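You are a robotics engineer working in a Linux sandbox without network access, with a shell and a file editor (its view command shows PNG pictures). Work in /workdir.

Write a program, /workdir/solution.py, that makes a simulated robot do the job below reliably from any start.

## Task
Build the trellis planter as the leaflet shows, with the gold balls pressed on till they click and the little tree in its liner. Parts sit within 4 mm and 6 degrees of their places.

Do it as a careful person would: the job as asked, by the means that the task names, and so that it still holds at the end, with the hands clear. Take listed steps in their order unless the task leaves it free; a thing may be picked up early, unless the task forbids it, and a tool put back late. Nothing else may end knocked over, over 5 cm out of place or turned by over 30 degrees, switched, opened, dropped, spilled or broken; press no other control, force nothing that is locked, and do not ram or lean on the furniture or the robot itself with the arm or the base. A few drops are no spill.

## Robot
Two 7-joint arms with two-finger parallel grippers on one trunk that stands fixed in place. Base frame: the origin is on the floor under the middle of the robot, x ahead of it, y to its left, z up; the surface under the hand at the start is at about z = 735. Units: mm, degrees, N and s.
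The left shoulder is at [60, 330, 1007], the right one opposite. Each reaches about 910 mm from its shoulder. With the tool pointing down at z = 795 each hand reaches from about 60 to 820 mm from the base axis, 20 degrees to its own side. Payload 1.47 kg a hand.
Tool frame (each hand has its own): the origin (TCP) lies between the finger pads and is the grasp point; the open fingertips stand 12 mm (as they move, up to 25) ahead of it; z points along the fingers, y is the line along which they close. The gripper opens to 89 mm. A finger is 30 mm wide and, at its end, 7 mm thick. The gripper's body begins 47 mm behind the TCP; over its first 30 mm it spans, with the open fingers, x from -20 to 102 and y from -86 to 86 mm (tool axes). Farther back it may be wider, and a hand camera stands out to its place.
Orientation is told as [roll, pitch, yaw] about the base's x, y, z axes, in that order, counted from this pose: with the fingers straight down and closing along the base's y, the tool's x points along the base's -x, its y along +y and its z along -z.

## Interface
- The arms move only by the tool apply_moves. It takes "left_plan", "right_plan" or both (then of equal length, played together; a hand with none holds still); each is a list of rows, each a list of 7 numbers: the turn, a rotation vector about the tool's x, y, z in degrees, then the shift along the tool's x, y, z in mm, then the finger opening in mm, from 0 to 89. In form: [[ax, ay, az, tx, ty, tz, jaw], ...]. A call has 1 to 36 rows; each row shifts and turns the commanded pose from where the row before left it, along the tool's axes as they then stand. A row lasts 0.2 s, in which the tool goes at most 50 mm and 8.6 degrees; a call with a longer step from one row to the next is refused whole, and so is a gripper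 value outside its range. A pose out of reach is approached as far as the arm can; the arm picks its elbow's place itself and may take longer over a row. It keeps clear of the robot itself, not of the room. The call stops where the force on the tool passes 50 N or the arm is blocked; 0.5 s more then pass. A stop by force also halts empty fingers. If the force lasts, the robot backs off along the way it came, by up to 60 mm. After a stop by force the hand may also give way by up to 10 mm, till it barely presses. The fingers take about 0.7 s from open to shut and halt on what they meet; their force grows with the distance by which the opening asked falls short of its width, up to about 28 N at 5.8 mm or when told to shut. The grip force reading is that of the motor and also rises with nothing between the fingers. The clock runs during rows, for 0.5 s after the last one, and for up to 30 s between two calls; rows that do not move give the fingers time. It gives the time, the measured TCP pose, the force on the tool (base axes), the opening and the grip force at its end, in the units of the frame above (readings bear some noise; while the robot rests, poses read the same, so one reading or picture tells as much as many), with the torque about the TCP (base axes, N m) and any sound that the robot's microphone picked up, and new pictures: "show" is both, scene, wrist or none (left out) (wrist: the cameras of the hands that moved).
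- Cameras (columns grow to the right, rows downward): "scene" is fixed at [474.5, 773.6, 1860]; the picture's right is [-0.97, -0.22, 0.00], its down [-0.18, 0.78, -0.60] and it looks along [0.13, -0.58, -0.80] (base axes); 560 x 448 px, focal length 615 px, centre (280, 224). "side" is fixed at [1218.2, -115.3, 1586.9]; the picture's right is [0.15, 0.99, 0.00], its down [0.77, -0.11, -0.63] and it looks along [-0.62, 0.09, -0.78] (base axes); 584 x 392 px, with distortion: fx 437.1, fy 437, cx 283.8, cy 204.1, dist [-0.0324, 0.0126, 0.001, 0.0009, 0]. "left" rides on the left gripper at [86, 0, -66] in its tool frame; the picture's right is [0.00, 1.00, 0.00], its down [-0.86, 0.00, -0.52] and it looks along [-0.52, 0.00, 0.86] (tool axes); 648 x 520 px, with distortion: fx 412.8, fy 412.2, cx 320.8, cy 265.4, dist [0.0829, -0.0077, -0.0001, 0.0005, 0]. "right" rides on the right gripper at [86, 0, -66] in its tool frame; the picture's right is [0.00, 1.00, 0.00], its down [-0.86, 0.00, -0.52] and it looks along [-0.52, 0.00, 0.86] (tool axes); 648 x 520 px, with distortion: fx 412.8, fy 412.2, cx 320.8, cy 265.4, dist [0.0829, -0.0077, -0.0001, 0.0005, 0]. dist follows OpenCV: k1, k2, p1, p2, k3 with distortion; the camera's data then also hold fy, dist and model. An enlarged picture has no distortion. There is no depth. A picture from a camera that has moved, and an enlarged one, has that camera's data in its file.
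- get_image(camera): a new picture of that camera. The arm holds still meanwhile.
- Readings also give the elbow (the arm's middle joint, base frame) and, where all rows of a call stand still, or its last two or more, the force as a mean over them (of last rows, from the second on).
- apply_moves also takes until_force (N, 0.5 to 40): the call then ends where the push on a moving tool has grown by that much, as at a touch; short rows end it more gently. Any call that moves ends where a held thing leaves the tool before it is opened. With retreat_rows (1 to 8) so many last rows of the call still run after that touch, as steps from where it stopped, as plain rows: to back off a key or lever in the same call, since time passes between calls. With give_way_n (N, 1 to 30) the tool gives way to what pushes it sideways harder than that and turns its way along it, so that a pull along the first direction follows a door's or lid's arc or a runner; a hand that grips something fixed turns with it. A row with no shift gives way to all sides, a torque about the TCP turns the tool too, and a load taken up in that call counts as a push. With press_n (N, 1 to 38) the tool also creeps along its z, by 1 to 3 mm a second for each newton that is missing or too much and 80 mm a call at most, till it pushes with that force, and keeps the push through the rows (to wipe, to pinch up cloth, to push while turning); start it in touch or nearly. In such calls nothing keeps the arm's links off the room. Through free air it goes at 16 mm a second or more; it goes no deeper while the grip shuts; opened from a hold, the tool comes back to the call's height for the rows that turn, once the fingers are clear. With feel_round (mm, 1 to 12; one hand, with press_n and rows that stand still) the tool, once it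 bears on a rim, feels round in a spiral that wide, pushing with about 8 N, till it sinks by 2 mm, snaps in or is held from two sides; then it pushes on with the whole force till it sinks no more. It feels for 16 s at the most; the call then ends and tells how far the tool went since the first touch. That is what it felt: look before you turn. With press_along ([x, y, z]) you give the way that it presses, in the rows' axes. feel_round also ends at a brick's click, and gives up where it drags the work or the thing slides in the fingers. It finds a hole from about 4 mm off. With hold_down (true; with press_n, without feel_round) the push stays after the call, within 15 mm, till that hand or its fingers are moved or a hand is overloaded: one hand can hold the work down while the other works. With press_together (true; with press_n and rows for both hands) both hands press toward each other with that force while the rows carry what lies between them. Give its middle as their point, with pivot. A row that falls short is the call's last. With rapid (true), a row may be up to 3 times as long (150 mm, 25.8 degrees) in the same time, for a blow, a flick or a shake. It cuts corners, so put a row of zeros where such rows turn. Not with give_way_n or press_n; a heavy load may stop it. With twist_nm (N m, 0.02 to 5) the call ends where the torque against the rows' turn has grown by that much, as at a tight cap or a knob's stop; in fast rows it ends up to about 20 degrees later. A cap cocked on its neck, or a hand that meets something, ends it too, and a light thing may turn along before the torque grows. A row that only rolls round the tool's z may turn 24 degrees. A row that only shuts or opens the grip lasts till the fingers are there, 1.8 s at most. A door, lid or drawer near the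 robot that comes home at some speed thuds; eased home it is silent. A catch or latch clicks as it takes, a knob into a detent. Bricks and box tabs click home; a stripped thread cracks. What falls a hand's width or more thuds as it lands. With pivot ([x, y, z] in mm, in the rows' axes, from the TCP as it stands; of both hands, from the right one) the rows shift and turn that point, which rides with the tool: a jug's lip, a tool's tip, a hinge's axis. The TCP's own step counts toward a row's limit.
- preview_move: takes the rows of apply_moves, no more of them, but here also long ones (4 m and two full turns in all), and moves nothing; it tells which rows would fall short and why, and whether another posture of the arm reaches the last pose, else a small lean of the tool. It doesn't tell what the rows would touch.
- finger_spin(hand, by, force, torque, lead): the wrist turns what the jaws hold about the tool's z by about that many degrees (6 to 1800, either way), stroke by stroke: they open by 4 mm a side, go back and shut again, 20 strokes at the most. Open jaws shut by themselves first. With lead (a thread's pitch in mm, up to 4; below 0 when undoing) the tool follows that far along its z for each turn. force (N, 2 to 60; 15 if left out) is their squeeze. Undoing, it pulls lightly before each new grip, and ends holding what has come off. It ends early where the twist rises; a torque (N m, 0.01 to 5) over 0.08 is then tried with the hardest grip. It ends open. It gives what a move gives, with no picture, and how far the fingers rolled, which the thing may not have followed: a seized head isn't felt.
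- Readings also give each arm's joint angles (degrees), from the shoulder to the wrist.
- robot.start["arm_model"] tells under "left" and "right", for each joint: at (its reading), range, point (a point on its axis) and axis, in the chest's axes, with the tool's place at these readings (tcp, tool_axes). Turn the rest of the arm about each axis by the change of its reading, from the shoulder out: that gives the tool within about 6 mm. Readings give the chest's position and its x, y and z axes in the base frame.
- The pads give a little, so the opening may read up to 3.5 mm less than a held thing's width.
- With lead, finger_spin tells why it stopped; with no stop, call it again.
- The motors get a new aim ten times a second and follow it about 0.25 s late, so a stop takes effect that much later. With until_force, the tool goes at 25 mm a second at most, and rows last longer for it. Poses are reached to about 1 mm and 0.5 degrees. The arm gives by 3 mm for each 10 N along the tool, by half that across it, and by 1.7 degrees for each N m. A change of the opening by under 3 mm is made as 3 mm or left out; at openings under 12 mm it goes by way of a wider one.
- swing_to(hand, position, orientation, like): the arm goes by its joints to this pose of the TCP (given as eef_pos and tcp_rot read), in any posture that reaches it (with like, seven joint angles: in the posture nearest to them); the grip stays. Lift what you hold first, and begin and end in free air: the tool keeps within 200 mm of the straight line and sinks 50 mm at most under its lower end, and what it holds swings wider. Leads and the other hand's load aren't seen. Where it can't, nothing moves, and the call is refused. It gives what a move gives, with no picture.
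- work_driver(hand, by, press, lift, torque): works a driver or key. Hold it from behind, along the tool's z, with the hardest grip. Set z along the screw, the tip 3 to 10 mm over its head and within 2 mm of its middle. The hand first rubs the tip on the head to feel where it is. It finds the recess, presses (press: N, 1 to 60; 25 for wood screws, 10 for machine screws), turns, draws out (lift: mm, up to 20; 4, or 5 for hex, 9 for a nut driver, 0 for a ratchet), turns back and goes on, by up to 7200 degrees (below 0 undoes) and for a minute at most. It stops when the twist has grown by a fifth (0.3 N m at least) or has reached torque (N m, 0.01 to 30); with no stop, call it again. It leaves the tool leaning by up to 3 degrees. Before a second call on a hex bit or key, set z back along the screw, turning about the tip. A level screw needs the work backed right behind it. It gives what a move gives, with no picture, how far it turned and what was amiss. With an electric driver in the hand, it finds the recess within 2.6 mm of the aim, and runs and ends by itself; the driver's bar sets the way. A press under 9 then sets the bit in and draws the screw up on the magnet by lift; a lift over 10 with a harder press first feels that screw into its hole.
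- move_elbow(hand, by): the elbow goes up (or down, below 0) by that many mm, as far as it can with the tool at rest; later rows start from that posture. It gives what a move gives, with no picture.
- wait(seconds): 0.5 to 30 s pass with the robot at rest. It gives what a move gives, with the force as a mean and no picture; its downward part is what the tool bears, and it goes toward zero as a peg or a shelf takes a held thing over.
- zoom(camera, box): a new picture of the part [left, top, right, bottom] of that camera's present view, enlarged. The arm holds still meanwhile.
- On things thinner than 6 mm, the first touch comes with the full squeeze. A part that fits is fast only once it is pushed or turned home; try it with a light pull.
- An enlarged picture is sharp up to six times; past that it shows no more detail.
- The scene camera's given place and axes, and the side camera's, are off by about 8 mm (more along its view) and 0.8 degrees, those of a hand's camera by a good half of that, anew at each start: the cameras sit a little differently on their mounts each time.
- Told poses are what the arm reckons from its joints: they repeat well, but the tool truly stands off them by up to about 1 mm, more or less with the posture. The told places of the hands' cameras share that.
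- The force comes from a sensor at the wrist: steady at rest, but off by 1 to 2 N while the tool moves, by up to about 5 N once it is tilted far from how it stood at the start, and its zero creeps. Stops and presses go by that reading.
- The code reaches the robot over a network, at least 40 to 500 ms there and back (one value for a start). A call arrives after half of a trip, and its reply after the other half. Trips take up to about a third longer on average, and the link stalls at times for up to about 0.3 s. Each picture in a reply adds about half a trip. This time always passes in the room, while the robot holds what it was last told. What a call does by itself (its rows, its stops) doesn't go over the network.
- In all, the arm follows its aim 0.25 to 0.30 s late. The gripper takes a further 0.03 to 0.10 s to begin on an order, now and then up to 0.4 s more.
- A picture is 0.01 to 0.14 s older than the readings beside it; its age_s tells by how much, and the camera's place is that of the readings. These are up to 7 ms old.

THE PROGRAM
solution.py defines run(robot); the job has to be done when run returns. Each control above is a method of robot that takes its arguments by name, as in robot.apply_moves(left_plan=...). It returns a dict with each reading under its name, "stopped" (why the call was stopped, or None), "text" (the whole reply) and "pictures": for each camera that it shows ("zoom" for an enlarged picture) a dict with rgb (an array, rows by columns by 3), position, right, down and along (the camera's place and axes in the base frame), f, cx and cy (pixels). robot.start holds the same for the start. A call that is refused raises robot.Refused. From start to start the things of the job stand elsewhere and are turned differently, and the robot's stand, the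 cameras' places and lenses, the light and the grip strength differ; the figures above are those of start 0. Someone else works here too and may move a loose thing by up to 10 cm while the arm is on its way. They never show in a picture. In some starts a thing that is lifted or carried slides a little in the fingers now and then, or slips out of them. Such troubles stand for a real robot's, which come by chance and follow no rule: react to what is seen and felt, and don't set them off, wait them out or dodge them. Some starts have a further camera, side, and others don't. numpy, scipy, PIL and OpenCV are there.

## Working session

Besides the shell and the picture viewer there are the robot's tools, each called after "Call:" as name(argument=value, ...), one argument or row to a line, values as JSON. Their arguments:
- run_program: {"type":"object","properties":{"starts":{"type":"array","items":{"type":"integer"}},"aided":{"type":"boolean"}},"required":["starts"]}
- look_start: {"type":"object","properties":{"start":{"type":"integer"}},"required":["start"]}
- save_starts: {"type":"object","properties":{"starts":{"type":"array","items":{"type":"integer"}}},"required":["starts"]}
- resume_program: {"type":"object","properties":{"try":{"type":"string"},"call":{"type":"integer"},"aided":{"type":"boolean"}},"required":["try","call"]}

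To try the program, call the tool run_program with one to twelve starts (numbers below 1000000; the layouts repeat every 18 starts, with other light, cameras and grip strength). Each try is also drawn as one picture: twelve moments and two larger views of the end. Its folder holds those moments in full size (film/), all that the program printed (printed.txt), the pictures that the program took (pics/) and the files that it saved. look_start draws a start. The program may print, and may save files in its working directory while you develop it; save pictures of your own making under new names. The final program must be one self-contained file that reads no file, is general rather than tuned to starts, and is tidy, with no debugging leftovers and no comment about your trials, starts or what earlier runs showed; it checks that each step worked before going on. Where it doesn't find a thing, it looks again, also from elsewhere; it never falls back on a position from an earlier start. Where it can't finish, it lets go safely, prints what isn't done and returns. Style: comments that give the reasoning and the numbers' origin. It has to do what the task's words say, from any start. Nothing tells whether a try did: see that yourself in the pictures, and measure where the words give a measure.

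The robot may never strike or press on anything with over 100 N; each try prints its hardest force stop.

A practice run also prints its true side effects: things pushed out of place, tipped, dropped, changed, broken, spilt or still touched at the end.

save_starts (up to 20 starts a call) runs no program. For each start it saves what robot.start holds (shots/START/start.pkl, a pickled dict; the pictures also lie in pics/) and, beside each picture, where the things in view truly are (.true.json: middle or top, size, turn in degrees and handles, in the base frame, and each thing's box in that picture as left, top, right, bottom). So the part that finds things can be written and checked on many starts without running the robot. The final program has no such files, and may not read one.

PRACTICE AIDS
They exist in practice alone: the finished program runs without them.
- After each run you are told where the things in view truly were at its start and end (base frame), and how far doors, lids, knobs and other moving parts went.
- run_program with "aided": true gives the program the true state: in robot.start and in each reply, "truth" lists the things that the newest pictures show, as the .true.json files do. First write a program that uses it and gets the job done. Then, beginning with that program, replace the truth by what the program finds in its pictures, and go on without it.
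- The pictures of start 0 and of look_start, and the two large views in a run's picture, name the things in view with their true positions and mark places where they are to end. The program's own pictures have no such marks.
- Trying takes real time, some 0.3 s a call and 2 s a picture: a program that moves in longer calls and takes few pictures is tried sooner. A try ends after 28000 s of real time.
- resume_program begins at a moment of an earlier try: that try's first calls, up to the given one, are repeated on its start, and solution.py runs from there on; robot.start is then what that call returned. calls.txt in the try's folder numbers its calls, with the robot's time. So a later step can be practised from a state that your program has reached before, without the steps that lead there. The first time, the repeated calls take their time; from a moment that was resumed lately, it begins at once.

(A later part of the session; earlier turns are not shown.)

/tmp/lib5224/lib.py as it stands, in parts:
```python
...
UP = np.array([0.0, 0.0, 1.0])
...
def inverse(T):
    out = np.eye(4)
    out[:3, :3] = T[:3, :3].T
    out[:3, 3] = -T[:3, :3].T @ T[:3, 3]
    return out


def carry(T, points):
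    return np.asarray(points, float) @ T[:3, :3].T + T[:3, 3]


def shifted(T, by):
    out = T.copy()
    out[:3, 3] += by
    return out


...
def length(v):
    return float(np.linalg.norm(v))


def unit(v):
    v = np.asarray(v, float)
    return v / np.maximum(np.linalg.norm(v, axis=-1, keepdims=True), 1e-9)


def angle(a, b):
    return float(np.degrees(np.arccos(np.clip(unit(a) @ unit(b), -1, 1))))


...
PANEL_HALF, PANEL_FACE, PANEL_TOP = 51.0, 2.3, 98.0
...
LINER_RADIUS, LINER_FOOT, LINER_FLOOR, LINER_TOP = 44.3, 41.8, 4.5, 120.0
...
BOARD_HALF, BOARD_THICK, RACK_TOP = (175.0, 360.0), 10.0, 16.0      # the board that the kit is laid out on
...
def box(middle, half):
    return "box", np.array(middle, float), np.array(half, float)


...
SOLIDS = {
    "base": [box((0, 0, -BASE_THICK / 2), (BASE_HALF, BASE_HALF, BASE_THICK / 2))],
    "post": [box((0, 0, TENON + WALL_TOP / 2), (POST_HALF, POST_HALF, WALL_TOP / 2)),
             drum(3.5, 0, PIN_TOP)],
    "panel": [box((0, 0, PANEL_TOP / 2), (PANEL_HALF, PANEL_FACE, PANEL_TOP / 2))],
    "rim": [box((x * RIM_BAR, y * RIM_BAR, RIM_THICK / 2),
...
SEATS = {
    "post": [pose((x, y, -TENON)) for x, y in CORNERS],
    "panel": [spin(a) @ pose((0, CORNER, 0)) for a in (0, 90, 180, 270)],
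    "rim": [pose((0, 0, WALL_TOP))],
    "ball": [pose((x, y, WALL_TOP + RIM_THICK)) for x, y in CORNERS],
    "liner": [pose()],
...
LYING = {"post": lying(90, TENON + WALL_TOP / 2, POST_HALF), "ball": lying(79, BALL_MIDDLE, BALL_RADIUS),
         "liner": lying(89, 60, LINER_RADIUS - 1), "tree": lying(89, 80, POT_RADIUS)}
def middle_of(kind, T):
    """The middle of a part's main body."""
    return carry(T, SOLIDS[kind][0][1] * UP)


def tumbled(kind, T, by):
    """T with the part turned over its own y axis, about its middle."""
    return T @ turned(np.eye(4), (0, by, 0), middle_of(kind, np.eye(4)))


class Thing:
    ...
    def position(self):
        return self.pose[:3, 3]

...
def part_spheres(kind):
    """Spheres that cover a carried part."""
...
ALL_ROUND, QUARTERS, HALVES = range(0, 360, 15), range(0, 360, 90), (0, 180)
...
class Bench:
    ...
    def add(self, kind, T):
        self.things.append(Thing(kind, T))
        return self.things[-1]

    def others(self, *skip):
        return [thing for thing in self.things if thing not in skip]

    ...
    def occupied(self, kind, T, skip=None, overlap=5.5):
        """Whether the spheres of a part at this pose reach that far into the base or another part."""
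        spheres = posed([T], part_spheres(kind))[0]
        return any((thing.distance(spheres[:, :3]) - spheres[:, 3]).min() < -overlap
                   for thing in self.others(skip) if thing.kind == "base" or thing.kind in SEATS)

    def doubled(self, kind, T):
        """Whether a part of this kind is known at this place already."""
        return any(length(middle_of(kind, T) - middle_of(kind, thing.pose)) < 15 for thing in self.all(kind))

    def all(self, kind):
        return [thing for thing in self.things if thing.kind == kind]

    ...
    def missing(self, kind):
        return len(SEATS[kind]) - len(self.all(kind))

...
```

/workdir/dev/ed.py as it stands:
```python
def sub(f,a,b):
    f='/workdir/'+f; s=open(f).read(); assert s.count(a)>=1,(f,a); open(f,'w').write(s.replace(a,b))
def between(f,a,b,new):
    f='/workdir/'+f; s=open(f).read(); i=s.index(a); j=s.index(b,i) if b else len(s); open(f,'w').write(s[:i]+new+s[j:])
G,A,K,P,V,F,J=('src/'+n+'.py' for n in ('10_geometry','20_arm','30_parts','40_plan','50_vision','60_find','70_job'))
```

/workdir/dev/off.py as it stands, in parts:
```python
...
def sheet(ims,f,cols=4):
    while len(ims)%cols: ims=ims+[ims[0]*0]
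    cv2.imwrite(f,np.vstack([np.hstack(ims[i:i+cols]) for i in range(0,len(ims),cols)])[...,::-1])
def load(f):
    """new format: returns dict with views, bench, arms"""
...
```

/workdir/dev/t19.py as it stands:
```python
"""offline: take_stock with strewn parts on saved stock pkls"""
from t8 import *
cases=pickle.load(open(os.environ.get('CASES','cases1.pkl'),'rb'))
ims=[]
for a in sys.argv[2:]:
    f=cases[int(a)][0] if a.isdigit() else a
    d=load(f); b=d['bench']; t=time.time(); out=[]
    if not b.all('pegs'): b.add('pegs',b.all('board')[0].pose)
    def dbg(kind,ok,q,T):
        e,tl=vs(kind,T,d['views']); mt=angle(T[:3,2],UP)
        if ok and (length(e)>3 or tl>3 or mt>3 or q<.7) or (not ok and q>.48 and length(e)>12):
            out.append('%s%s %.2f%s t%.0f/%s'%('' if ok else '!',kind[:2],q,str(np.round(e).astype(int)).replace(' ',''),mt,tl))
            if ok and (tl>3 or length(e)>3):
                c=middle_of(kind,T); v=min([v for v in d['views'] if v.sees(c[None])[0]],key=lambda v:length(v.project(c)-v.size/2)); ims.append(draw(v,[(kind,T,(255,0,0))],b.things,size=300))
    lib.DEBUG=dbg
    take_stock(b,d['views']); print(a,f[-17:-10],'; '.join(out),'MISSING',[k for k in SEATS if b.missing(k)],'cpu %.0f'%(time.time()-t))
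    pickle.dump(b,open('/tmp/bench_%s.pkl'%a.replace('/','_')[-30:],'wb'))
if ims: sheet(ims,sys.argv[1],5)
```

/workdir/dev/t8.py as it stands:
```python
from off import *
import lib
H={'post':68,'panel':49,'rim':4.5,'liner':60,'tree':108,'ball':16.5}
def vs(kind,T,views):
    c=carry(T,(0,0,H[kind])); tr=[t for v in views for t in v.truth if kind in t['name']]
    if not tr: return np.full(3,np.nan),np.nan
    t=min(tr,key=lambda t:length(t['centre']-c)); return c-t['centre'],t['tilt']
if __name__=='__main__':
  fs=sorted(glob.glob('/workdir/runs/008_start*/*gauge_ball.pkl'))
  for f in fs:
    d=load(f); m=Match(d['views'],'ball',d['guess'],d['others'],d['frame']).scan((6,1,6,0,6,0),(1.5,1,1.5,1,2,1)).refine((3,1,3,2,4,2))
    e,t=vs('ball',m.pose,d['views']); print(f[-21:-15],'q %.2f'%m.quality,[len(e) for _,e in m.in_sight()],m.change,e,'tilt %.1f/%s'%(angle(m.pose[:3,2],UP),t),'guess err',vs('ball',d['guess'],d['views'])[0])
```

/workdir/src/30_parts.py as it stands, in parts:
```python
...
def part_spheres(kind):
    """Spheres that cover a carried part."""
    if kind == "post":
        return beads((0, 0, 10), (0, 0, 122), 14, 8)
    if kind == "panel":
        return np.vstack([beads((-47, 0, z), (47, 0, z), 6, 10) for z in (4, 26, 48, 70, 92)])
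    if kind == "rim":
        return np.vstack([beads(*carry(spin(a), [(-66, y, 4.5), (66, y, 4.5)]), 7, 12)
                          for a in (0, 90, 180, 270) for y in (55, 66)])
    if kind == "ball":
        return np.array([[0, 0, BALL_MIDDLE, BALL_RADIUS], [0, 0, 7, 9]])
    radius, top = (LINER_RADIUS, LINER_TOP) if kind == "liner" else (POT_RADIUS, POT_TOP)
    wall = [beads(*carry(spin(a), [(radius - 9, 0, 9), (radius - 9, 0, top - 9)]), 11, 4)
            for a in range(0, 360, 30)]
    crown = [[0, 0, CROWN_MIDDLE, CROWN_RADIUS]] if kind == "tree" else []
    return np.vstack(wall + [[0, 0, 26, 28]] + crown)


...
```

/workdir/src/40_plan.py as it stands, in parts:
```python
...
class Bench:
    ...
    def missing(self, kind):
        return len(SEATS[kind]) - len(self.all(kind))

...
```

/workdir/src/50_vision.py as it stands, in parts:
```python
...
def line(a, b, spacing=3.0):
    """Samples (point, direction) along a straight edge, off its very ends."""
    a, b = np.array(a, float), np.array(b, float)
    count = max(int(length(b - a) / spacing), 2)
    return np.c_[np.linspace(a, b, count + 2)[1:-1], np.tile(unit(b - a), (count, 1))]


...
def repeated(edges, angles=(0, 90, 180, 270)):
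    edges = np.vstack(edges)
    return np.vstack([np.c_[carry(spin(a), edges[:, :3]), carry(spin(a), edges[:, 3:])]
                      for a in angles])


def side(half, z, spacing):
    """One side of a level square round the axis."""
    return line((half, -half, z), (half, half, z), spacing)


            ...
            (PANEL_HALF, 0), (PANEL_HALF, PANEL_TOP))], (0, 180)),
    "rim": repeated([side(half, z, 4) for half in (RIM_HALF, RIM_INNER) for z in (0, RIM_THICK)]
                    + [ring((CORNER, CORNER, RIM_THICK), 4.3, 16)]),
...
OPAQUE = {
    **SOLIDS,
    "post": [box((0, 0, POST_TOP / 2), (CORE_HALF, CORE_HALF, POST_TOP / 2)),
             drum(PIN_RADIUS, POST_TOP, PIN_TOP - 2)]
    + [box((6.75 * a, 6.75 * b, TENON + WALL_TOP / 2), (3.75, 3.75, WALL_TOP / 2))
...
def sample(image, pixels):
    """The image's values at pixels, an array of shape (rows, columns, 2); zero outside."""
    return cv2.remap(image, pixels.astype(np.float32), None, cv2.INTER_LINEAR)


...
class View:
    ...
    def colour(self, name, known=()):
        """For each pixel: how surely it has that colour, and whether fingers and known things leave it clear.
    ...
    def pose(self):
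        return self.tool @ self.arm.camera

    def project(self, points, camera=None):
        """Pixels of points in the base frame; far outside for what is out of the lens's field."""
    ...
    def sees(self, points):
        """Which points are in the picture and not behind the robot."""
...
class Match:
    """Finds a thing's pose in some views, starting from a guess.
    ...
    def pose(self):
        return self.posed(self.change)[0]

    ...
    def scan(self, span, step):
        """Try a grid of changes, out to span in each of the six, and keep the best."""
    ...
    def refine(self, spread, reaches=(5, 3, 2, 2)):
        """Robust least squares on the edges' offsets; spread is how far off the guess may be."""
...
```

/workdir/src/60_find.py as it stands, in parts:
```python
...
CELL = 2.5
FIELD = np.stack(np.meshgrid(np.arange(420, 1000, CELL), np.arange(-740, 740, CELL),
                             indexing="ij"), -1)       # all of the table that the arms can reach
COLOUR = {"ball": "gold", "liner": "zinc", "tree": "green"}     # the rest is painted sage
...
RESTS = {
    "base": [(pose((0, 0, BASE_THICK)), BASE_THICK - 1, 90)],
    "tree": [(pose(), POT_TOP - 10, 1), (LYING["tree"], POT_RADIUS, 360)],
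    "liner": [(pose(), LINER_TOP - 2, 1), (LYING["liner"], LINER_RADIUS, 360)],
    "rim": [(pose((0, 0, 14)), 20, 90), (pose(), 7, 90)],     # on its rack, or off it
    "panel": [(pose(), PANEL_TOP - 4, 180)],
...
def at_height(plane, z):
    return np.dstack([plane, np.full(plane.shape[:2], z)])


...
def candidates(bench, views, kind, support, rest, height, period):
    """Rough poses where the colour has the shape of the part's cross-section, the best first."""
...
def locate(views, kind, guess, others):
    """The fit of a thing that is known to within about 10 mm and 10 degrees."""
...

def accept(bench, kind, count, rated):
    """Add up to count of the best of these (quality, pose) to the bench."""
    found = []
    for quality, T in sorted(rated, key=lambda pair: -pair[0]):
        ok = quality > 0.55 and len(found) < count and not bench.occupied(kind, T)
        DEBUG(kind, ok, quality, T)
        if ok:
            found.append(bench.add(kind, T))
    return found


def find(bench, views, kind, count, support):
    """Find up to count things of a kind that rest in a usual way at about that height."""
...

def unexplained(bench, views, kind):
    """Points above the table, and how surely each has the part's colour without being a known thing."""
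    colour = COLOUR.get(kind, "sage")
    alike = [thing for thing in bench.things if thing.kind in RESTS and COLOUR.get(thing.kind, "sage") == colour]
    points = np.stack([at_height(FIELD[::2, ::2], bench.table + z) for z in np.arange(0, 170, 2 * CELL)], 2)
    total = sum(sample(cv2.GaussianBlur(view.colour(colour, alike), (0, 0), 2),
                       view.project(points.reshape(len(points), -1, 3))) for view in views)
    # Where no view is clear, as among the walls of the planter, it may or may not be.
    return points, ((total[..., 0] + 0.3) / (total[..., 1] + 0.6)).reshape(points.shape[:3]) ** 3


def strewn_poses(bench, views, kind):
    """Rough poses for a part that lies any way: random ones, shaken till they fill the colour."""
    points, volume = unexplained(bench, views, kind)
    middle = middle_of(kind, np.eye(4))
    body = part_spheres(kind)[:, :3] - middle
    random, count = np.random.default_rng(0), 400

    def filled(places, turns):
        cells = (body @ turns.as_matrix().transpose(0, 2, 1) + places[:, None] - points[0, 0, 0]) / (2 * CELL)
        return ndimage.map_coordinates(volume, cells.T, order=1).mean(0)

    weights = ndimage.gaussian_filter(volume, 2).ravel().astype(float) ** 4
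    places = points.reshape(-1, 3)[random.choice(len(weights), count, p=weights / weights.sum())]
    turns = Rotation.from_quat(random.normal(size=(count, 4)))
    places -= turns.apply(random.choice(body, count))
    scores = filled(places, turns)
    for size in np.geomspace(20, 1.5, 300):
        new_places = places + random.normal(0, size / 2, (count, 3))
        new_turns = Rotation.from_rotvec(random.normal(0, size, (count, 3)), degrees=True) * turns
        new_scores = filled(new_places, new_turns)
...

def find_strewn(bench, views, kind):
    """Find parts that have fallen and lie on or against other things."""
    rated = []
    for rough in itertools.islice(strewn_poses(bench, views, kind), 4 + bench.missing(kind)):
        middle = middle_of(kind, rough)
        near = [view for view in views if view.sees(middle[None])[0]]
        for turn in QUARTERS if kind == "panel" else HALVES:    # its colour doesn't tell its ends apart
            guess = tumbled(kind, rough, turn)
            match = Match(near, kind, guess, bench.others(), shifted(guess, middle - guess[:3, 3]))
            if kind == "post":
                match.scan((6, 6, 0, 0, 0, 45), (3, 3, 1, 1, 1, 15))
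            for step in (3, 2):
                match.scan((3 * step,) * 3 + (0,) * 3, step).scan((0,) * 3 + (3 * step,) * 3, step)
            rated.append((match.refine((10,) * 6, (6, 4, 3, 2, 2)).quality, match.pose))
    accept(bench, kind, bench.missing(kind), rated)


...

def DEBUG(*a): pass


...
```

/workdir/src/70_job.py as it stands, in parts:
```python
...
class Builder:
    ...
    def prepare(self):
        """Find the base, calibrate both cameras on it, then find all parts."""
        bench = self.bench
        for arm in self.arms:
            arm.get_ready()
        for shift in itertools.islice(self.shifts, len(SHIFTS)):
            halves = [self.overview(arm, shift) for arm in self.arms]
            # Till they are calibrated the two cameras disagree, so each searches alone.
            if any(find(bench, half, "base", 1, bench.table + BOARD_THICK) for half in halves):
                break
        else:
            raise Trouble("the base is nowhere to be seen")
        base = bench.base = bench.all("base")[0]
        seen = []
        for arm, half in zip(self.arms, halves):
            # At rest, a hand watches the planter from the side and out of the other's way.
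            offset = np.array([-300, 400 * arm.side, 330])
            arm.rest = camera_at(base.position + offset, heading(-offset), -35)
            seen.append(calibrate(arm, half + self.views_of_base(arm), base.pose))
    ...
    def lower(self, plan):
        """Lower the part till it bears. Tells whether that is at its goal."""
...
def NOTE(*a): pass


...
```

```bash
cd /workdir/dev && cat > t20.py <<'E'
from t8 import *
cases=pickle.load(open('cases1.pkl','rb')); rows=[]
for a in sys.argv[1:]:
    f,k,t=cases[int(a)]; d=load(f); b=pickle.load(open('/tmp/bench_%s.pkl'%a,'rb')); c=np.array(t['centre'])
    b.things=[x for x in b.things if x.kind not in H or length(vs(x.kind,x.pose,d['views'])[0])<8]
    pts,vol=unexplained(b,d['views'],k); i,j,_=((c-pts[0,0,0])/5).astype(int)
    sub=np.pad(vol,((25,25),(25,25),(0,16)))[i:i+50,j:j+50]
    g=lambda m: cv2.cvtColor(cv2.resize((np.clip(m,0,1)*255).astype(np.uint8),(200,200),interpolation=0),cv2.COLOR_GRAY2RGB)
    vv=sorted([v for v in d['views'] if v.sees(c[None])[0]],key=lambda v:length(v.project(c)-v.size/2)); ims=[]
    for v in vv[:2]:
        p=tuple(v.project(c)); col=v.colour(COLOUR.get(k,'sage'),[x for x in b.things if x.kind in RESTS and COLOUR.get(x.kind)==COLOUR.get(k)])
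        ims+=[cv2.getRectSubPix(v.rgb,(200,200),p),g(cv2.getRectSubPix(col[...,0]+.3*(1-col[...,1]),(200,200),p))]
    print(a,k,len(vv),sub.max())
    rows+=ims+[g(sub.max(2)),g(sub.max(0).T[::-1])]
sheet(rows,'/tmp/a.png',6)
E
python3 t20.py 0 8 9 18 52 47
```

```text
0 post 4 0.82824177
8 panel 5 0.8729616
9 panel 8 0.7879187
18 panel 6 0.8529746
52 panel 6 0.8403456
47 liner 4 0.8168306
```

View /tmp/a.png

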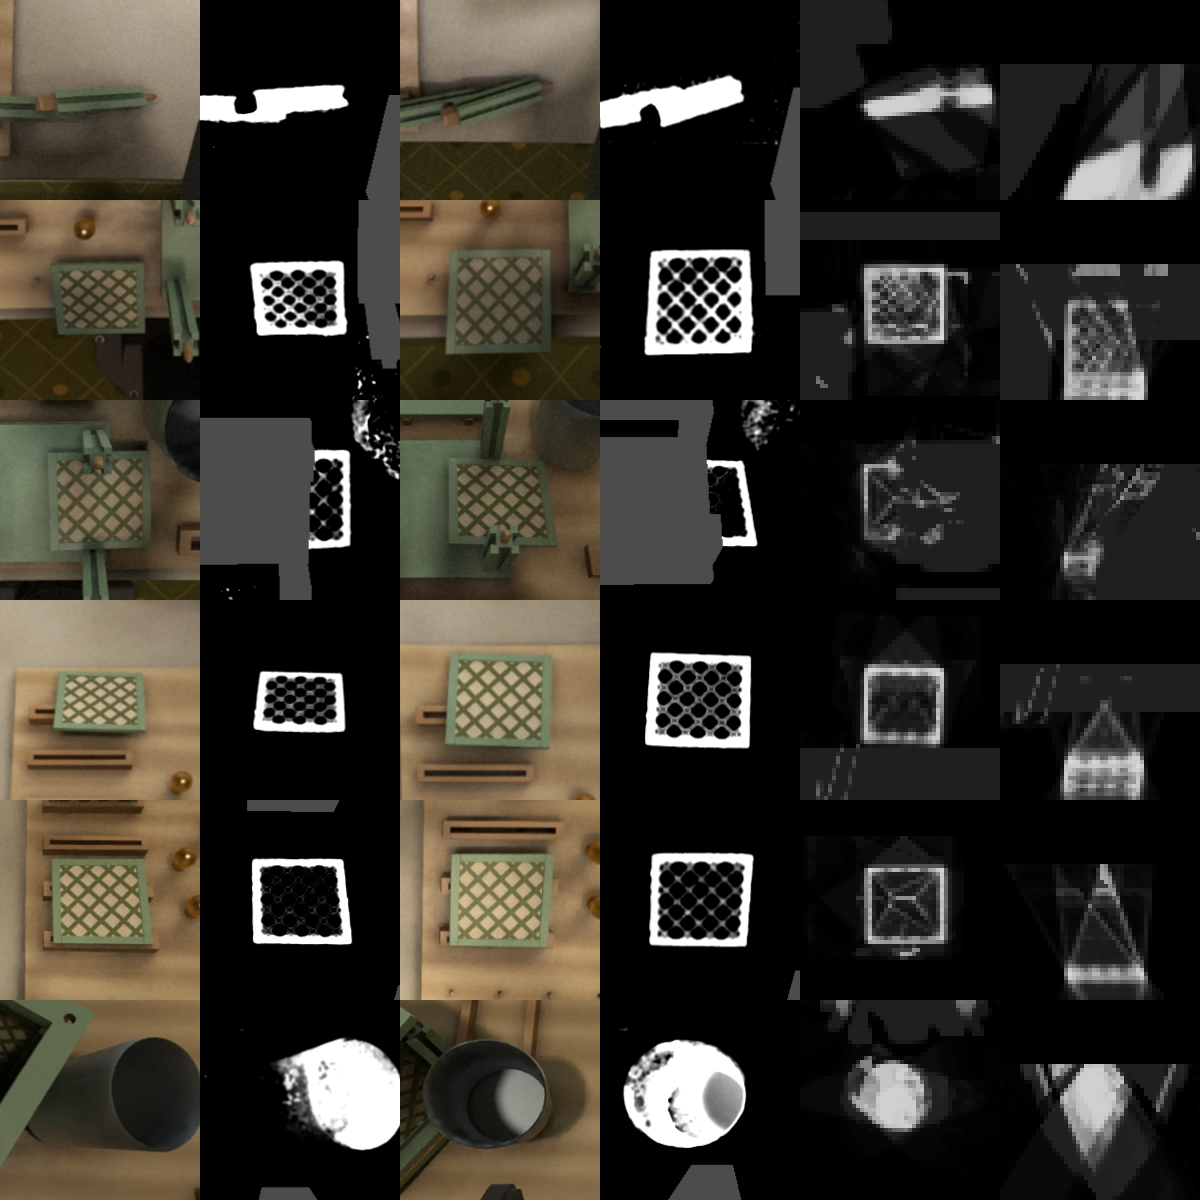

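```bash
cd /workdir/dev && cat > t21.py <<'E'
from t8 import *
import glob
f=sorted(glob.glob('/workdir/runs/011_start21/*gauge_panel.pkl')+glob.glob('/workdir/runs/011_start26/*gauge_panel.pkl')+glob.glob('/workdir/runs/011_start35/*gauge_panel.pkl'))
ims=[]
for x in f:
    d=load(x); v=d['views'][1]; T=d['pose']; e=carry(inverse(T),v.pose[:3,3])
    if abs(unit(e)[1])<.6 or len(ims)>=4: continue
    u,w=np.meshgrid(np.arange(-55,55,.2),np.arange(104,-6,-.2)); P=np.dstack([u,np.full_like(u,np.sign(e[1])*1.5),w])
    im=sample(v.rgb,v.project(carry(T,P))); im=(255*(im/im.max())**.7).astype(np.uint8)
    for k in range(-50,51,10): cv2.circle(im,(275+5*k,275),2,(255,0,0),-1); cv2.circle(im,(275,275+5*k),2,(255,0,0),-1)
    ims.append(im)
sheet(ims[:2],'/tmp/a.png',2)
E
python3 t21.py
```

```text
(no output)
```

View /tmp/a.png

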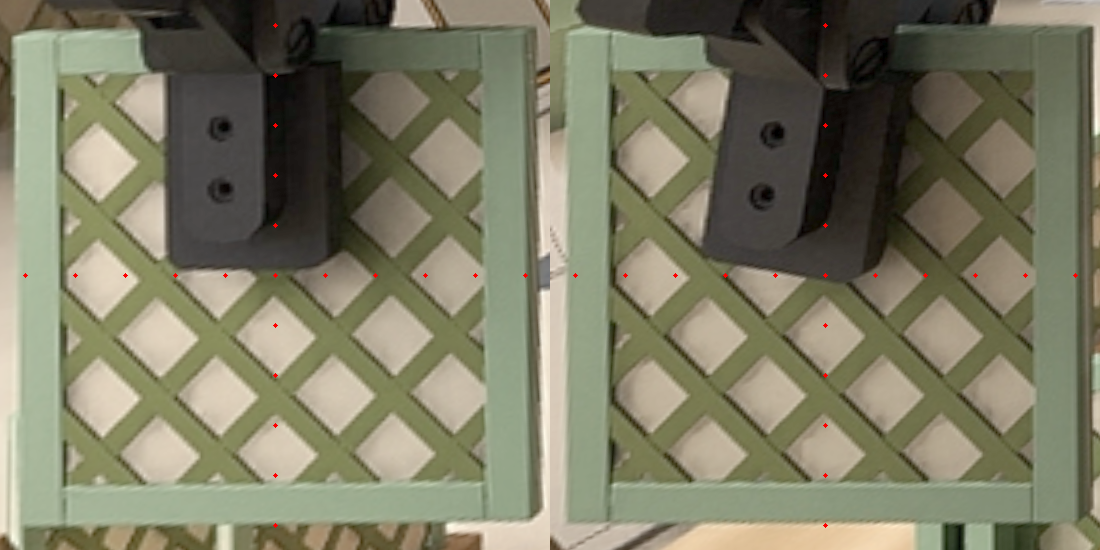

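```bash
cd /workdir/dev && python3 - <<'E'
from ed import *
sub(V,'''    "rim": repeated([side(half, z, 4)''','''    "lattice": repeated(    # the sides of a panel's diamonds
        [line((7.7 * a, 0, 0), (0, 0, 7.7 * b), 5) + [11.75 * i, 1.5, PANEL_TOP / 2 + 11.75 * j, 0, 0, 0]
         for i in range(-3, 4) for j in range(-3, 4) if (i + j) % 2 for a in (-1, 1) for b in (-1, 1)], HALVES),
    "rim": repeated([side(half, z, 4)''')
sub(V,'''    **SOLIDS,
''','''    **SOLIDS,
    "lattice": [box((0, 0, PANEL_TOP / 2), (PANEL_HALF, 1.5, PANEL_TOP / 2))],
''')
between(F,"def accept(","def unexplained",'''def accept(bench, matches, least):
    """Add the best of these fits to the bench, as far as such things are missing."""
    for match in sorted(matches, key=lambda match: -match.quality):
        kind, T = match.kind, match.pose
        ok = match.quality > least and bench.missing(kind) and not bench.occupied(kind, T)
        if ok and kind == "panel":      # other edges may pass for its plain frame, but not for its lattice
            ok = any(Match([view], "lattice", T, bench.others()).refine((1,) * 6, (2, 2)).quality > 0.55
                     for view in match.views)
        DEBUG(kind, ok, match.quality, T)
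        if ok:
            bench.add(kind, T)


def resting_fits(bench, views, kind, support):
    """Fits for things of a kind that rest in a usual way at about that height."""
    for way in RESTS[kind]:
        for guess in itertools.islice(candidates(bench, views, kind, support, *way), bench.missing(kind) + 6):
            guess = shifted(guess, UP * (bench.support(middle_of(kind, guess)) - support))
            match = locate(views, kind, guess, bench.others())
            middle = middle_of(kind, match.pose)
            # A lying ball looks much like a standing one, but its middle is 9 mm lower.
            afloat = middle[2] - middle_of(kind, way[0])[2] - bench.support(middle)
            match.quality -= 0.2 * (kind == "ball" and abs(afloat) > 4.5)
            yield match


''')
between(F,"def find_strewn(","def DEBUG",'''def strewn_fits(bench, views, kind):
    """Fits for parts that have fallen and lie on or against other things."""
    for rough in itertools.islice(strewn_poses(bench, views, kind), 4 + bench.missing(kind)):
        middle = middle_of(kind, rough)
        near = [view for view in views if view.sees(middle[None])[0]]
        DEBUG("rough " + kind, False, 0, rough)
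        for turn in QUARTERS if kind == "panel" else HALVES:    # its colour doesn't tell its ends apart
            guess = tumbled(kind, rough, turn)
            match = Match(near, kind, guess, bench.others(), shifted(guess, middle - guess[:3, 3]))
            if kind == "post":
                match.scan((6, 6, 0, 0, 0, 45), (3, 3, 1, 1, 1, 15))
            for step in (3, 2):
                match.scan((3 * step,) * 3 + (0,) * 3, step).scan((0,) * 3 + (3 * step,) * 3, step)
            yield match.refine((10,) * 6, (6, 4, 3, 2, 2))


def take_stock(bench, views):
    """Find all parts that are not accounted for: on table or board, on the base, else anywhere."""
    kinds, doubtful = [kind for kind in RESTS if kind in SEATS], []
    for support in (bench.table + 7, bench.base.position[2]):
        for kind in filter(bench.missing, kinds):
            matches = list(resting_fits(bench, views, kind, support))
            accept(bench, matches, 0.62 if kind == "liner" else 0.7)    # its thin lip shows poorly
            doubtful += matches
    for kind in filter(bench.missing, kinds):
        doubtful += strewn_fits(bench, views, kind)
    accept(bench, doubtful, 0.55)


''')
sub(F,'''    body = part_spheres(kind)[:, :3] - middle
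''','''    body = part_spheres(kind)[:, :3] - middle
    if kind == "panel":     # only its frame has the colour
        body = body[np.abs(body).max(1) > 40]
''')
sub(K,"for z in (4, 26, 48, 70, 92)])","for z in np.linspace(4, 94, 5)])")
sub(P,"        return len(SEATS[kind]) - len(self.all(kind))","        return (1 if kind == \"base\" else len(SEATS[kind])) - len(self.all(kind))")
sub(J,'''            if any(find(bench, half, "base", 1, bench.table + BOARD_THICK) for half in halves):
                break
''','''            accept(bench, [match for half in halves for match in
                           resting_fits(bench, half, "base", bench.table + BOARD_THICK)], 0.55)
            if bench.all("base"):
                break
''')
s=open('t19.py').read()
s=s.replace("        e,tl=vs(kind,T","        if kind[:5]=='rough':\n            if os.environ.get('R'): out.append('R%s t%.0f'%(np.round(vs(kind[6:],T,d['views'])[0]).astype(int).tolist(),angle(T[:3,2],UP)))\n            return\n        e,tl=vs(kind,T").replace("str(np.round(e).astype(int)).replace(' ','')","str(np.round(e).astype(int).tolist()).replace(' ','')").replace("(not ok and q>.48 and length(e)>12)","(not ok and q>.55 and b.missing(kind) and not b.doubled(kind,T))")
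open('t19.py','w').write(s)
E
export R=1; (python3 t19.py /tmp/a.png 0 6 8 9 16 > /tmp/o1 2>&1 &  python3 t19.py /tmp/b.png 17 18 12 47 52 > /tmp/o2 2>&1; wait); cat /tmp/o1 /tmp/o2
```

```text
0 18/0256 li 0.63[0,0,0] t0/0; R[272, -2, -36] t48; R[261, -8, -37] t36; R[0, -2, 8] t54; R[-5, 13, -18] t92; R[7, -18, -4] t104; R[10, -31, 8] t90 MISSING ['post'] cpu 25
6 20/0304 li 0.69[0,0,1] t0/0; pa 0.78[3,0,1] t3/0; R[-5, 0, -11] t21; R[330, 22, 19] t134; R[333, 15, 9] t44; R[340, 20, 2] t36; R[331, 9, 16] t46 MISSING ['post'] cpu 26
8 25/0214 li 0.67[0,0,1] t0/0; pa 0.79[-4,0,0] t4/0; pa 0.77[3,0,0] t3/0; R[-20, -2, 27] t147; R[165, -337, 7] t51; R[165, -350, 8] t132; R[161, -329, 8] t54; R[163, -357, 7] t132; pa 0.67[-19,0,31] t147/101 MISSING [] cpu 25
9 25/0344 li 0.68[0,0,1] t0/0; R[348, -1, 26] t133; R[347, 6, 24] t132; R[315, -1, -7] t34; R[347, -10, 26] t47; R[317, -13, -9] t32; R[317, 9, -6] t39 MISSING ['panel'] cpu 33
16 28/0360 li 0.68[0,0,1] t0/0; R[119, -286, -37] t129; R[301, 44, -58] t52; R[290, 54, -51] t61; R[115, -276, -33] t124; R[293, 30, -58] t125 MISSING ['panel'] cpu 30
17 28/0435 li 0.67[0,0,1] t0/0; !pa 0.61[-17,-3,-23] t5/0; !pa 0.60[6,8,-26] t4/0; R[-1, -1, 3] t73; R[-6, 0, -13] t75; R[11, -26, -3] t55; R[1, -18, 24] t111; R[-31, -52, -24] t105; R[-58, 9, 23] t86; R[-11, 68, 1] t13; R[-29, 42, -15] t24; R[-26, 46, -7] t167; R[-25, 34, -12] t90; ri 0.88[0,0,0] t72/72; !pa 0.61[-17,-3,-23] t5/0; !pa 0.60[6,8,-26] t4/0 MISSING ['panel'] cpu 32
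18 30/0327 li 0.66[0,1,0] t0/0; R[0, 1, 2] t109; R[336, -9, -2] t103; R[321, -4, 10] t104; R[142, -268, 49] t102; R[149, -274, 35] t84; pa 0.74[0,0,0] t108/107 MISSING [] cpu 19
12 27/0456 !ba 0.61[0,-1,-2] t0/0; R[0, 0, 2] t90; R[-2, -21, -1] t95; R[-34, 2, 30] t176; R[-34, 12, 34] t24; R[-15, -4, 18] t131; R[-4, 8, 28] t122; R[-53, -7, 44] t20; R[-61, -579, 60] t165; R[-66, -577, 39] t3; R[-98, -611, 28] t135; R[-114, -599, -8] t148; R[-123, -625, 12] t128; pa 0.68[1,0,-1] t90/90; ba 0.61[0,-1,-2] t0/0 MISSING ['panel'] cpu 35
47 34/0590 ba 0.83[-1,1,0] t79/79; ba 0.80[-3,3,-3] t0/59; !ba 0.59[-1,0,0] t80/81; R[134, 699, -5] t139; R[132, 698, -6] t40; R[146, 699, -18] t38; R[123, 694, 5] t136; R[-30, 698, -10] t22; R[-174, 465, -14] t141; R[-153, -141, 70] t151; R[-149, -128, 87] t170; R[-162, -126, -37] t150; R[-227, -728, 27] t51; R[-222, -722, 52] t57; ba 0.59[-1,0,0] t80/81; ba 0.57[-182,470,-16] t120/79 MISSING ['liner'] cpu 16
52 t1/0266 li 0.67[0,0,0] t0/0; !pa 0.68[-18,-11,-24] t5/0; !pa 0.61[-22,11,-25] t1/0; R[164, -231, 35] t69; R[169, -306, 42] t59; R[151, -237, 58] t131; R[319, 42, -35] t135; R[172, -240, 43] t124; !pa 0.68[-18,-11,-24] t5/0; pa 0.61[-22,11,-25] t1/0 MISSING [] cpu 24
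```

```bash
cd /workdir/dev && python3 - <<'E'
from ed import *
between(F,"    points = np.stack([at_height(FIELD[::2, ::2]","def strewn_poses",'''    middle = bench.all("board")[0].position
    axes = [np.arange(low, high, 2 * CELL) for low, high in ((-240, 220), (-500, 500), (-BOARD_THICK, 170))]
    points = np.stack(np.meshgrid(*axes, indexing="ij"), -1) + middle
    total = sum(sample(cv2.GaussianBlur(view.colour(colour, alike), (0, 0), 2),
                       view.project(points.reshape(len(points), -1, 3))) for view in views)
    # Where no view is clear, as among the walls of the planter, it may or may not be.
    volume = ((total[..., 0] + 0.3) / (total[..., 1] + 0.6)).reshape(points.shape[:3]) ** 3
    return points, volume - 0.7 * ndimage.gaussian_filter(volume, (6, 6, 0))    # broad patches are no parts


''')
sub(F,"ndimage.gaussian_filter(volume, 2).ravel().astype(float) ** 4","volume.clip(0).ravel().astype(float) ** 3")
sub(F,'''            ok = any(Match([view], "lattice", T, bench.others()).refine((1,) * 6, (2, 2)).quality > 0.55
                     for view in match.views)
''','''            facing = sorted(match.views, key=lambda view: abs(unit((view.pose - T)[:3, 3]) @ T[:3, 1]))[-3:]
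            q = Match(facing, "lattice", T, bench.others()).refine((1,) * 6, (2, 2)).quality
            NOTE("lattice", q)
            ok = q > 0.45
''')
s=open('t19.py').read()
s=s.replace("    lib.DEBUG=dbg","    lib.DEBUG=dbg; lib.NOTE=lambda t,q: out.append('L%.2f'%q)")
open('t19.py','w').write(s)
E
export R=1; (python3 t19.py /tmp/a.png 0 6 8 9 16 > /tmp/o1 2>&1 &  python3 t19.py /tmp/b.png 17 18 12 47 52 > /tmp/o2 2>&1; wait); cat /tmp/o1 /tmp/o2
```

```text
0 18/0256 li 0.63[0,0,0] t0/0; L0.95; L0.99; L0.94; L0.99; R[0, -4, 7] t128; R[-5, 15, -20] t92; R[-3, 17, -10] t75; R[4, -14, 22] t87; R[1, -23, -17] t97; R[8, -17, 10] t94 MISSING ['post'] cpu 25
6 20/0304 li 0.69[0,0,1] t0/0; L0.89; L0.99; L0.98; L0.92; pa 0.78[3,0,1] t3/0; R[-5, 1, -8] t21; R[3, 1, 8] t159; R[0, -9, -11] t176; R[-15, -6, -27] t18; R[0, 17, -15] t42; po 0.74[0,0,-5] t172/8 MISSING [] cpu 27
8 25/0214 li 0.67[0,0,1] t0/0; L0.99; L0.59; pa 0.79[-4,0,0] t4/0; L0.92; pa 0.77[3,0,0] t3/0; R[1, 0, 1] t88; R[-19, 0, 28] t33; R[35, 2, 55] t168; R[18, 0, 7] t91; R[-20, 0, -1] t92; L1.00; pa 0.79[0,0,-1] t101/101 MISSING [] cpu 25
9 25/0344 li 0.68[0,0,1] t0/0; L0.99; R[0, 0, 2] t92; R[1, -22, 1] t100; R[-27, 0, -6] t91; R[0, -2, 15] t98; R[0, 2, 11] t102; R[-19, -4, 27] t34; L0.99; pa 0.81[1,0,0] t78/101 MISSING ['panel'] cpu 36
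16 28/0360 li 0.68[0,0,1] t0/0; L0.94; R[0, 1, 2] t91; R[-20, -6, 4] t85; R[174, -200, -8] t20; R[169, -194, -8] t163; R[194, -167, -9] t162; L1.00; pa 0.78[0,-1,1] t90/90 MISSING [] cpu 30
17 28/0435 li 0.67[0,0,1] t0/0; !pa 0.61[-17,-3,-23] t5/0; !pa 0.60[6,8,-26] t4/0; R[-1, -2, 0] t72; R[6, 5, 19] t110; R[9, -19, -7] t123; R[-12, 11, -43] t77; R[75, 86, -2] t71; R[0, 0, 1] t90; R[-65, 17, -2] t165; R[-58, 7, 28] t87; R[-25, 65, -15] t30; R[-28, 40, -14] t93; ri 0.88[0,0,0] t72/72; L0.99; pa 0.79[0,-1,1] t90/90 MISSING [] cpu 36
18 30/0327 li 0.66[0,1,0] t0/0; R[0, 1, 1] t109; R[-26, 0, 11] t89; R[0, -22, -3] t108; R[2, 0, 15] t92; R[-46, -4, 60] t5; L0.98; pa 0.74[0,0,0] t108/107 MISSING [] cpu 27
12 27/0456 !ba 0.61[0,-1,-2] t0/0; R[-2, 0, 2] t91; R[-4, -6, 13] t93; R[0, 1, -11] t78; R[-4, 8, 28] t124; R[-34, -12, 35] t19; R[-37, 0, 22] t92; R[-6, -17, 14] t81; R[-2, 2, -7] t27; R[-65, -332, 47] t2; R[-62, -577, 57] t173; R[-61, -331, 61] t172; R[-60, -586, 85] t20; ba 0.61[0,-1,-2] t0/0; L0.23; !pa 0.60[1,1,4] t90/90; L0.24; !pa 0.60[1,1,4] t90/90; L0.79; pa 0.57[2,1,-8] t89/90 MISSING ['panel'] cpu 34
47 34/0590 ba 0.83[-1,1,0] t79/79; ba 0.80[-3,3,-3] t0/59; !ba 0.59[-1,0,0] t80/81; R[-8, -11, 43] t159; R[-8, -13, 43] t19; R[-4, 0, 10] t160; R[-15, -43, 56] t70; R[-4, 0, 10] t21; R[-153, -141, 71] t147; R[-150, -126, 93] t30; R[-168, -118, -45] t134; R[-148, -116, 108] t151; R[-118, 167, 149] t32; R[-98, 104, 57] t28; !li 0.72[0,0,0] t20/19; !li 0.70[0,0,0] t20/19; !li 0.69[-1,1,1] t161/19; !li 0.69[-1,1,1] t161/19; ba 0.59[-1,0,0] t80/81; ba 0.56[-127,169,141] t34/79 MISSING ['liner'] cpu 16
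52 t1/0266 li 0.67[0,0,0] t0/0; L0.94; !pa 0.68[-18,-11,-24] t5/0; !pa 0.61[-22,11,-25] t1/0; R[0, 0, 1] t89; R[-20, 2, 1] t90; R[0, -31, -2] t89; R[0, 0, -10] t86; R[0, 33, -4] t88; L1.00; pa 0.80[-1,0,1] t90/90 MISSING [] cpu 29
```

```bash
cd /workdir/dev && python3 - <<'E'
from ed import *
sub(F,'''                match.scan((6, 6, 0, 0, 0, 45), (3, 3, 1, 1, 1, 15))
            for step in (3, 2):
                match.scan((3 * step,) * 3 + (0,) * 3, step).scan((0,) * 3 + (3 * step,) * 3, step)
            yield match.refine((10,) * 6, (6, 4, 3, 2, 2))
''','''                match.scan((6, 6, 0, 6, 6, 30), (6, 6, 1, 6, 6, 30)).scan((3, 3, 0, 0, 0, 45), 3)
            for step in (3, 2):
                match.scan((3 * step,) * 3 + (0,) * 3, step).scan((0,) * 3 + (3 * step,) * 3, step)
                match.refine((10,) * 6, (5, 3)).scan((0, 0, 24, 0, 0, 0), 1.5)
            match.refine((10,) * 6).quality -= 0.15 * (kind == "ball")      # any gold speck fits a little
            yield match
''')
sub(F,'''(pose(), LINER_TOP - 2, 1), (LYING["liner"], LINER_RADIUS, 360)],''','''(pose(), LINER_TOP - 2, 1)],''')
E
export R=1; (python3 t19.py /tmp/a.png 0 6 7 > /tmp/o1 2>&1 &  python3 t19.py /tmp/b.png 10 15 19 > /tmp/o2 2>&1; wait); cat /tmp/o1 /tmp/o2
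```

```text
0 18/0256 li 0.63[0,0,0] t0/0; L0.95; L0.99; L0.94; L0.99; R[0, -4, 7] t128; R[-5, 15, -20] t92; R[-3, 17, -10] t75; R[4, -14, 22] t87; R[1, -23, -17] t97; R[8, -17, 10] t94; po 0.59[1,-4,4] t121/109; !po 0.57[-2,17,10] t77/109 MISSING ['post'] cpu 26
6 20/0304 li 0.69[0,0,1] t0/0; L0.89; L0.99; L0.98; L0.92; pa 0.78[3,0,1] t3/0; R[-5, 1, -8] t21; R[3, 1, 8] t159; R[0, -9, -11] t176; R[-15, -6, -27] t18; R[0, 17, -15] t42; po 0.74[0,0,-5] t172/8 MISSING [] cpu 30
7 20/0357 li 0.67[1,0,0] t0/0; L0.96; L0.90; L0.97; L0.77; R[5, -1, 14] t129; R[1, -15, 9] t137; R[5, 5, 11] t116; R[-15, 7, 31] t139; R[-12, 23, 35] t159; R[-19, 28, 16] t158; po 0.76[2,-5,-1] t102/102 MISSING ['post'] cpu 25
10 27/0253 li 0.65[0,0,0] t0/0; !pa 0.65[1,1,0] t4/4; !pa 0.60[3,2,1] t4/0; !pa 0.58[-1,1,0] t2/0; !ba 0.70[1,1,0] t1/0; !ba 0.68[1,0,-1] t1/0; !ba 0.66[2,1,-1] t0/0; !pa 0.64[1,1,0] t4/4; !pa 0.60[-1,1,0] t1/0; R[-4, -4, 2] t174; R[0, 0, 0] t90; R[27, 3, 11] t37; R[7, -6, 90] t171; R[31, 4, 9] t42; R[4, 4, 6] t164; R[-13, -10, 89] t163; R[3, 0, -11] t161; R[1, 1, -7] t26; R[-71, -359, -21] t153; R[-59, -485, 45] t22; R[-66, -361, 29] t152; R[-61, -485, 68] t133; R[-56, -495, 108] t153; ba 0.70[1,1,0] t1/0; ba 0.68[1,0,-1] t1/0; ba 0.66[2,1,-1] t0/0; L0.79; pa 0.65[1,1,0] t4/4; L0.61; pa 0.61[3,2,0] t176/0; L0.70; pa 0.60[-1,1,0] t1/0 MISSING [] cpu 43
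15 28/0278 L0.99; L0.99; !ba 0.68[1,0,1] t0/0; !ba 0.57[-3,1,-3] t0/0; !ba 0.57[1,1,-12] t79/0; R[188, -179, 29] t54; R[189, -189, 28] t123; R[193, -169, 20] t126; R[198, -187, 10] t60; R[209, -186, 15] t133; R[-103, -9, 63] t21; R[1, 0, -6] t154; R[-131, 47, 50] t160; R[-129, -78, 53] t20; R[-103, 115, 64] t21; R[-5, 4, -21] t146; ba 0.68[1,0,1] t0/0; ba 0.61[-14,10,-21] t34/0 MISSING ['panel'] cpu 28
19 30/0378 li 0.66[0,1,0] t0/0; !pa 0.66[-18,0,-28] t6/0; R[0, 1, -2] t72; R[-16, -1, 10] t91; R[24, -1, -10] t88; R[-15, 2, -21] t142; R[-33, 3, 9] t91; L0.94; pa 0.77[0,1,-1] t73/107 MISSING [] cpu 27
```

```bash
cd /workdir/dev && python3 - <<'E'
from ed import *
between(F,"def strewn_fits(","def take_stock",'''def free_fit(views, kind, guess, others, steps):
    """The fit of a thing that may be off in all six ways, searched in ever finer steps."""
    middle = middle_of(kind, guess)
    match = Match([view for view in views if view.sees(middle[None])[0]], kind, guess, others,
                  shifted(guess, middle - guess[:3, 3]))
    for step in steps:
        if kind == "post":      # which may be rolled any way
            match.scan((step, step, 0, step, step, 45), (step, step, 1, step, step, 15))
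        match.scan((3 * step,) * 3 + (0,) * 3, step).scan((0,) * 3 + (3 * step,) * 3, step)
        match.refine((10,) * 6, (5, 3)).scan((0, 0, 24, 0, 0, 0), 1.5)
    return match.refine((10,) * 6)


def strewn_fits(bench, views, kind):
    """Fits for parts that have fallen and lie on or against other things."""
    for rough in itertools.islice(strewn_poses(bench, views, kind), 7 + bench.missing(kind)):
        DEBUG("rough " + kind, False, 0, rough)
        found = free_fit(views, kind, rough, bench.others(), (5, 3, 2)).pose
        for turn in QUARTERS if kind in ("panel", "ball") else HALVES:  # its ends look much alike
            match = free_fit(views, kind, tumbled(kind, found, turn), bench.others(), ())
            # In doubt, a part is taken to be right side up. Any gold speck fits a ball a little.
            match.quality -= 0.04 * (1 - match.pose[2, 2]) + 0.15 * (kind == "ball")
            yield match


''')
sub(F,'''accept(bench, matches, 0.62 if kind == "liner" else 0.7)    # its thin lip shows poorly''','''accept(bench, matches, 0.55 if kind == "ball" else 0.62)''')
sub(F,"accept(bench, doubtful, 0.55)","accept(bench, doubtful, 0.53)")
s=open('t19.py').read()
s=s.replace("(not ok and q>.55 and b.missing(kind) and not b.doubled(kind,T))","(not ok and q>.55 and (b.missing(kind) and not b.doubled(kind,T) or tl>20 and length(e)<9))")
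open('t19.py','w').write(s)
E
(python3 t19.py /tmp/a.png 0 6 7 8 > /tmp/o1 2>&1 &  python3 t19.py /tmp/b.png 15 17 52 > /tmp/o2 2>&1; wait); cat /tmp/o1 /tmp/o2
```

```text
0 18/0256 li 0.63[0,0,0] t0/0; L0.95; L0.99; L0.94; L0.99; po 0.73[1,1,1] t109/109; !po 0.67[1,4,2] t71/109 MISSING ['post'] cpu 30
6 20/0304 li 0.69[0,0,1] t0/0; L0.89; L0.99; L0.98; L0.92; pa 0.78[3,0,1] t3/0; po 0.80[0,0,0] t8/8 MISSING [] cpu 33
7 20/0357 li 0.67[1,0,0] t0/0; L0.96; L0.90; L0.97; L0.77; po 0.84[0,0,-1] t8/8; po 0.80[0,0,-1] t101/102; !po 0.68[-1,4,0] t79/102; !po 0.68[1,-6,-2] t102/102; !po 0.59[0,-2,-1] t77/102 MISSING [] cpu 30
8 25/0214 li 0.67[0,0,1] t0/0; L0.99; L0.59; pa 0.79[-4,0,0] t4/0; L0.92; pa 0.77[3,0,0] t3/0; L0.99; pa 0.76[0,0,-1] t79/101; !pa 0.74[0,0,-1] t101/101; !pa 0.59[1,0,-7] t87/101; !pa 0.58[1,0,-7] t93/101; !pa 0.57[1,0,-2] t84/101; !pa 0.57[1,0,-2] t96/101 MISSING [] cpu 28
15 28/0278 L0.99; L0.99; ba 0.68[1,0,1] t0/0; ba 0.57[-3,1,-3] t0/0 MISSING ['panel'] cpu 22
17 28/0435 li 0.67[0,0,1] t0/0; !pa 0.61[-17,-3,-23] t5/0; !pa 0.60[6,8,-26] t4/0; ri 0.85[0,0,0] t72/72; !ri 0.82[0,0,0] t108/72; L0.99; pa 0.75[0,-1,1] t90/90; !pa 0.75[0,-1,1] t90/90 MISSING [] cpu 38
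52 t1/0266 li 0.67[0,0,0] t0/0; L0.94; !pa 0.68[-18,-11,-24] t5/0; !pa 0.61[-22,11,-25] t1/0; L1.00; pa 0.77[-1,0,1] t90/90; !pa 0.77[-1,0,1] t90/90; !pa 0.77[-1,0,1] t90/90; !pa 0.77[-1,0,1] t90/90; !pa 0.76[-1,0,1] t90/90; !pa 0.76[-1,0,1] t90/90; !pa 0.60[-1,-9,1] t91/90; !pa 0.60[-1,-9,1] t90/90 MISSING [] cpu 32
```

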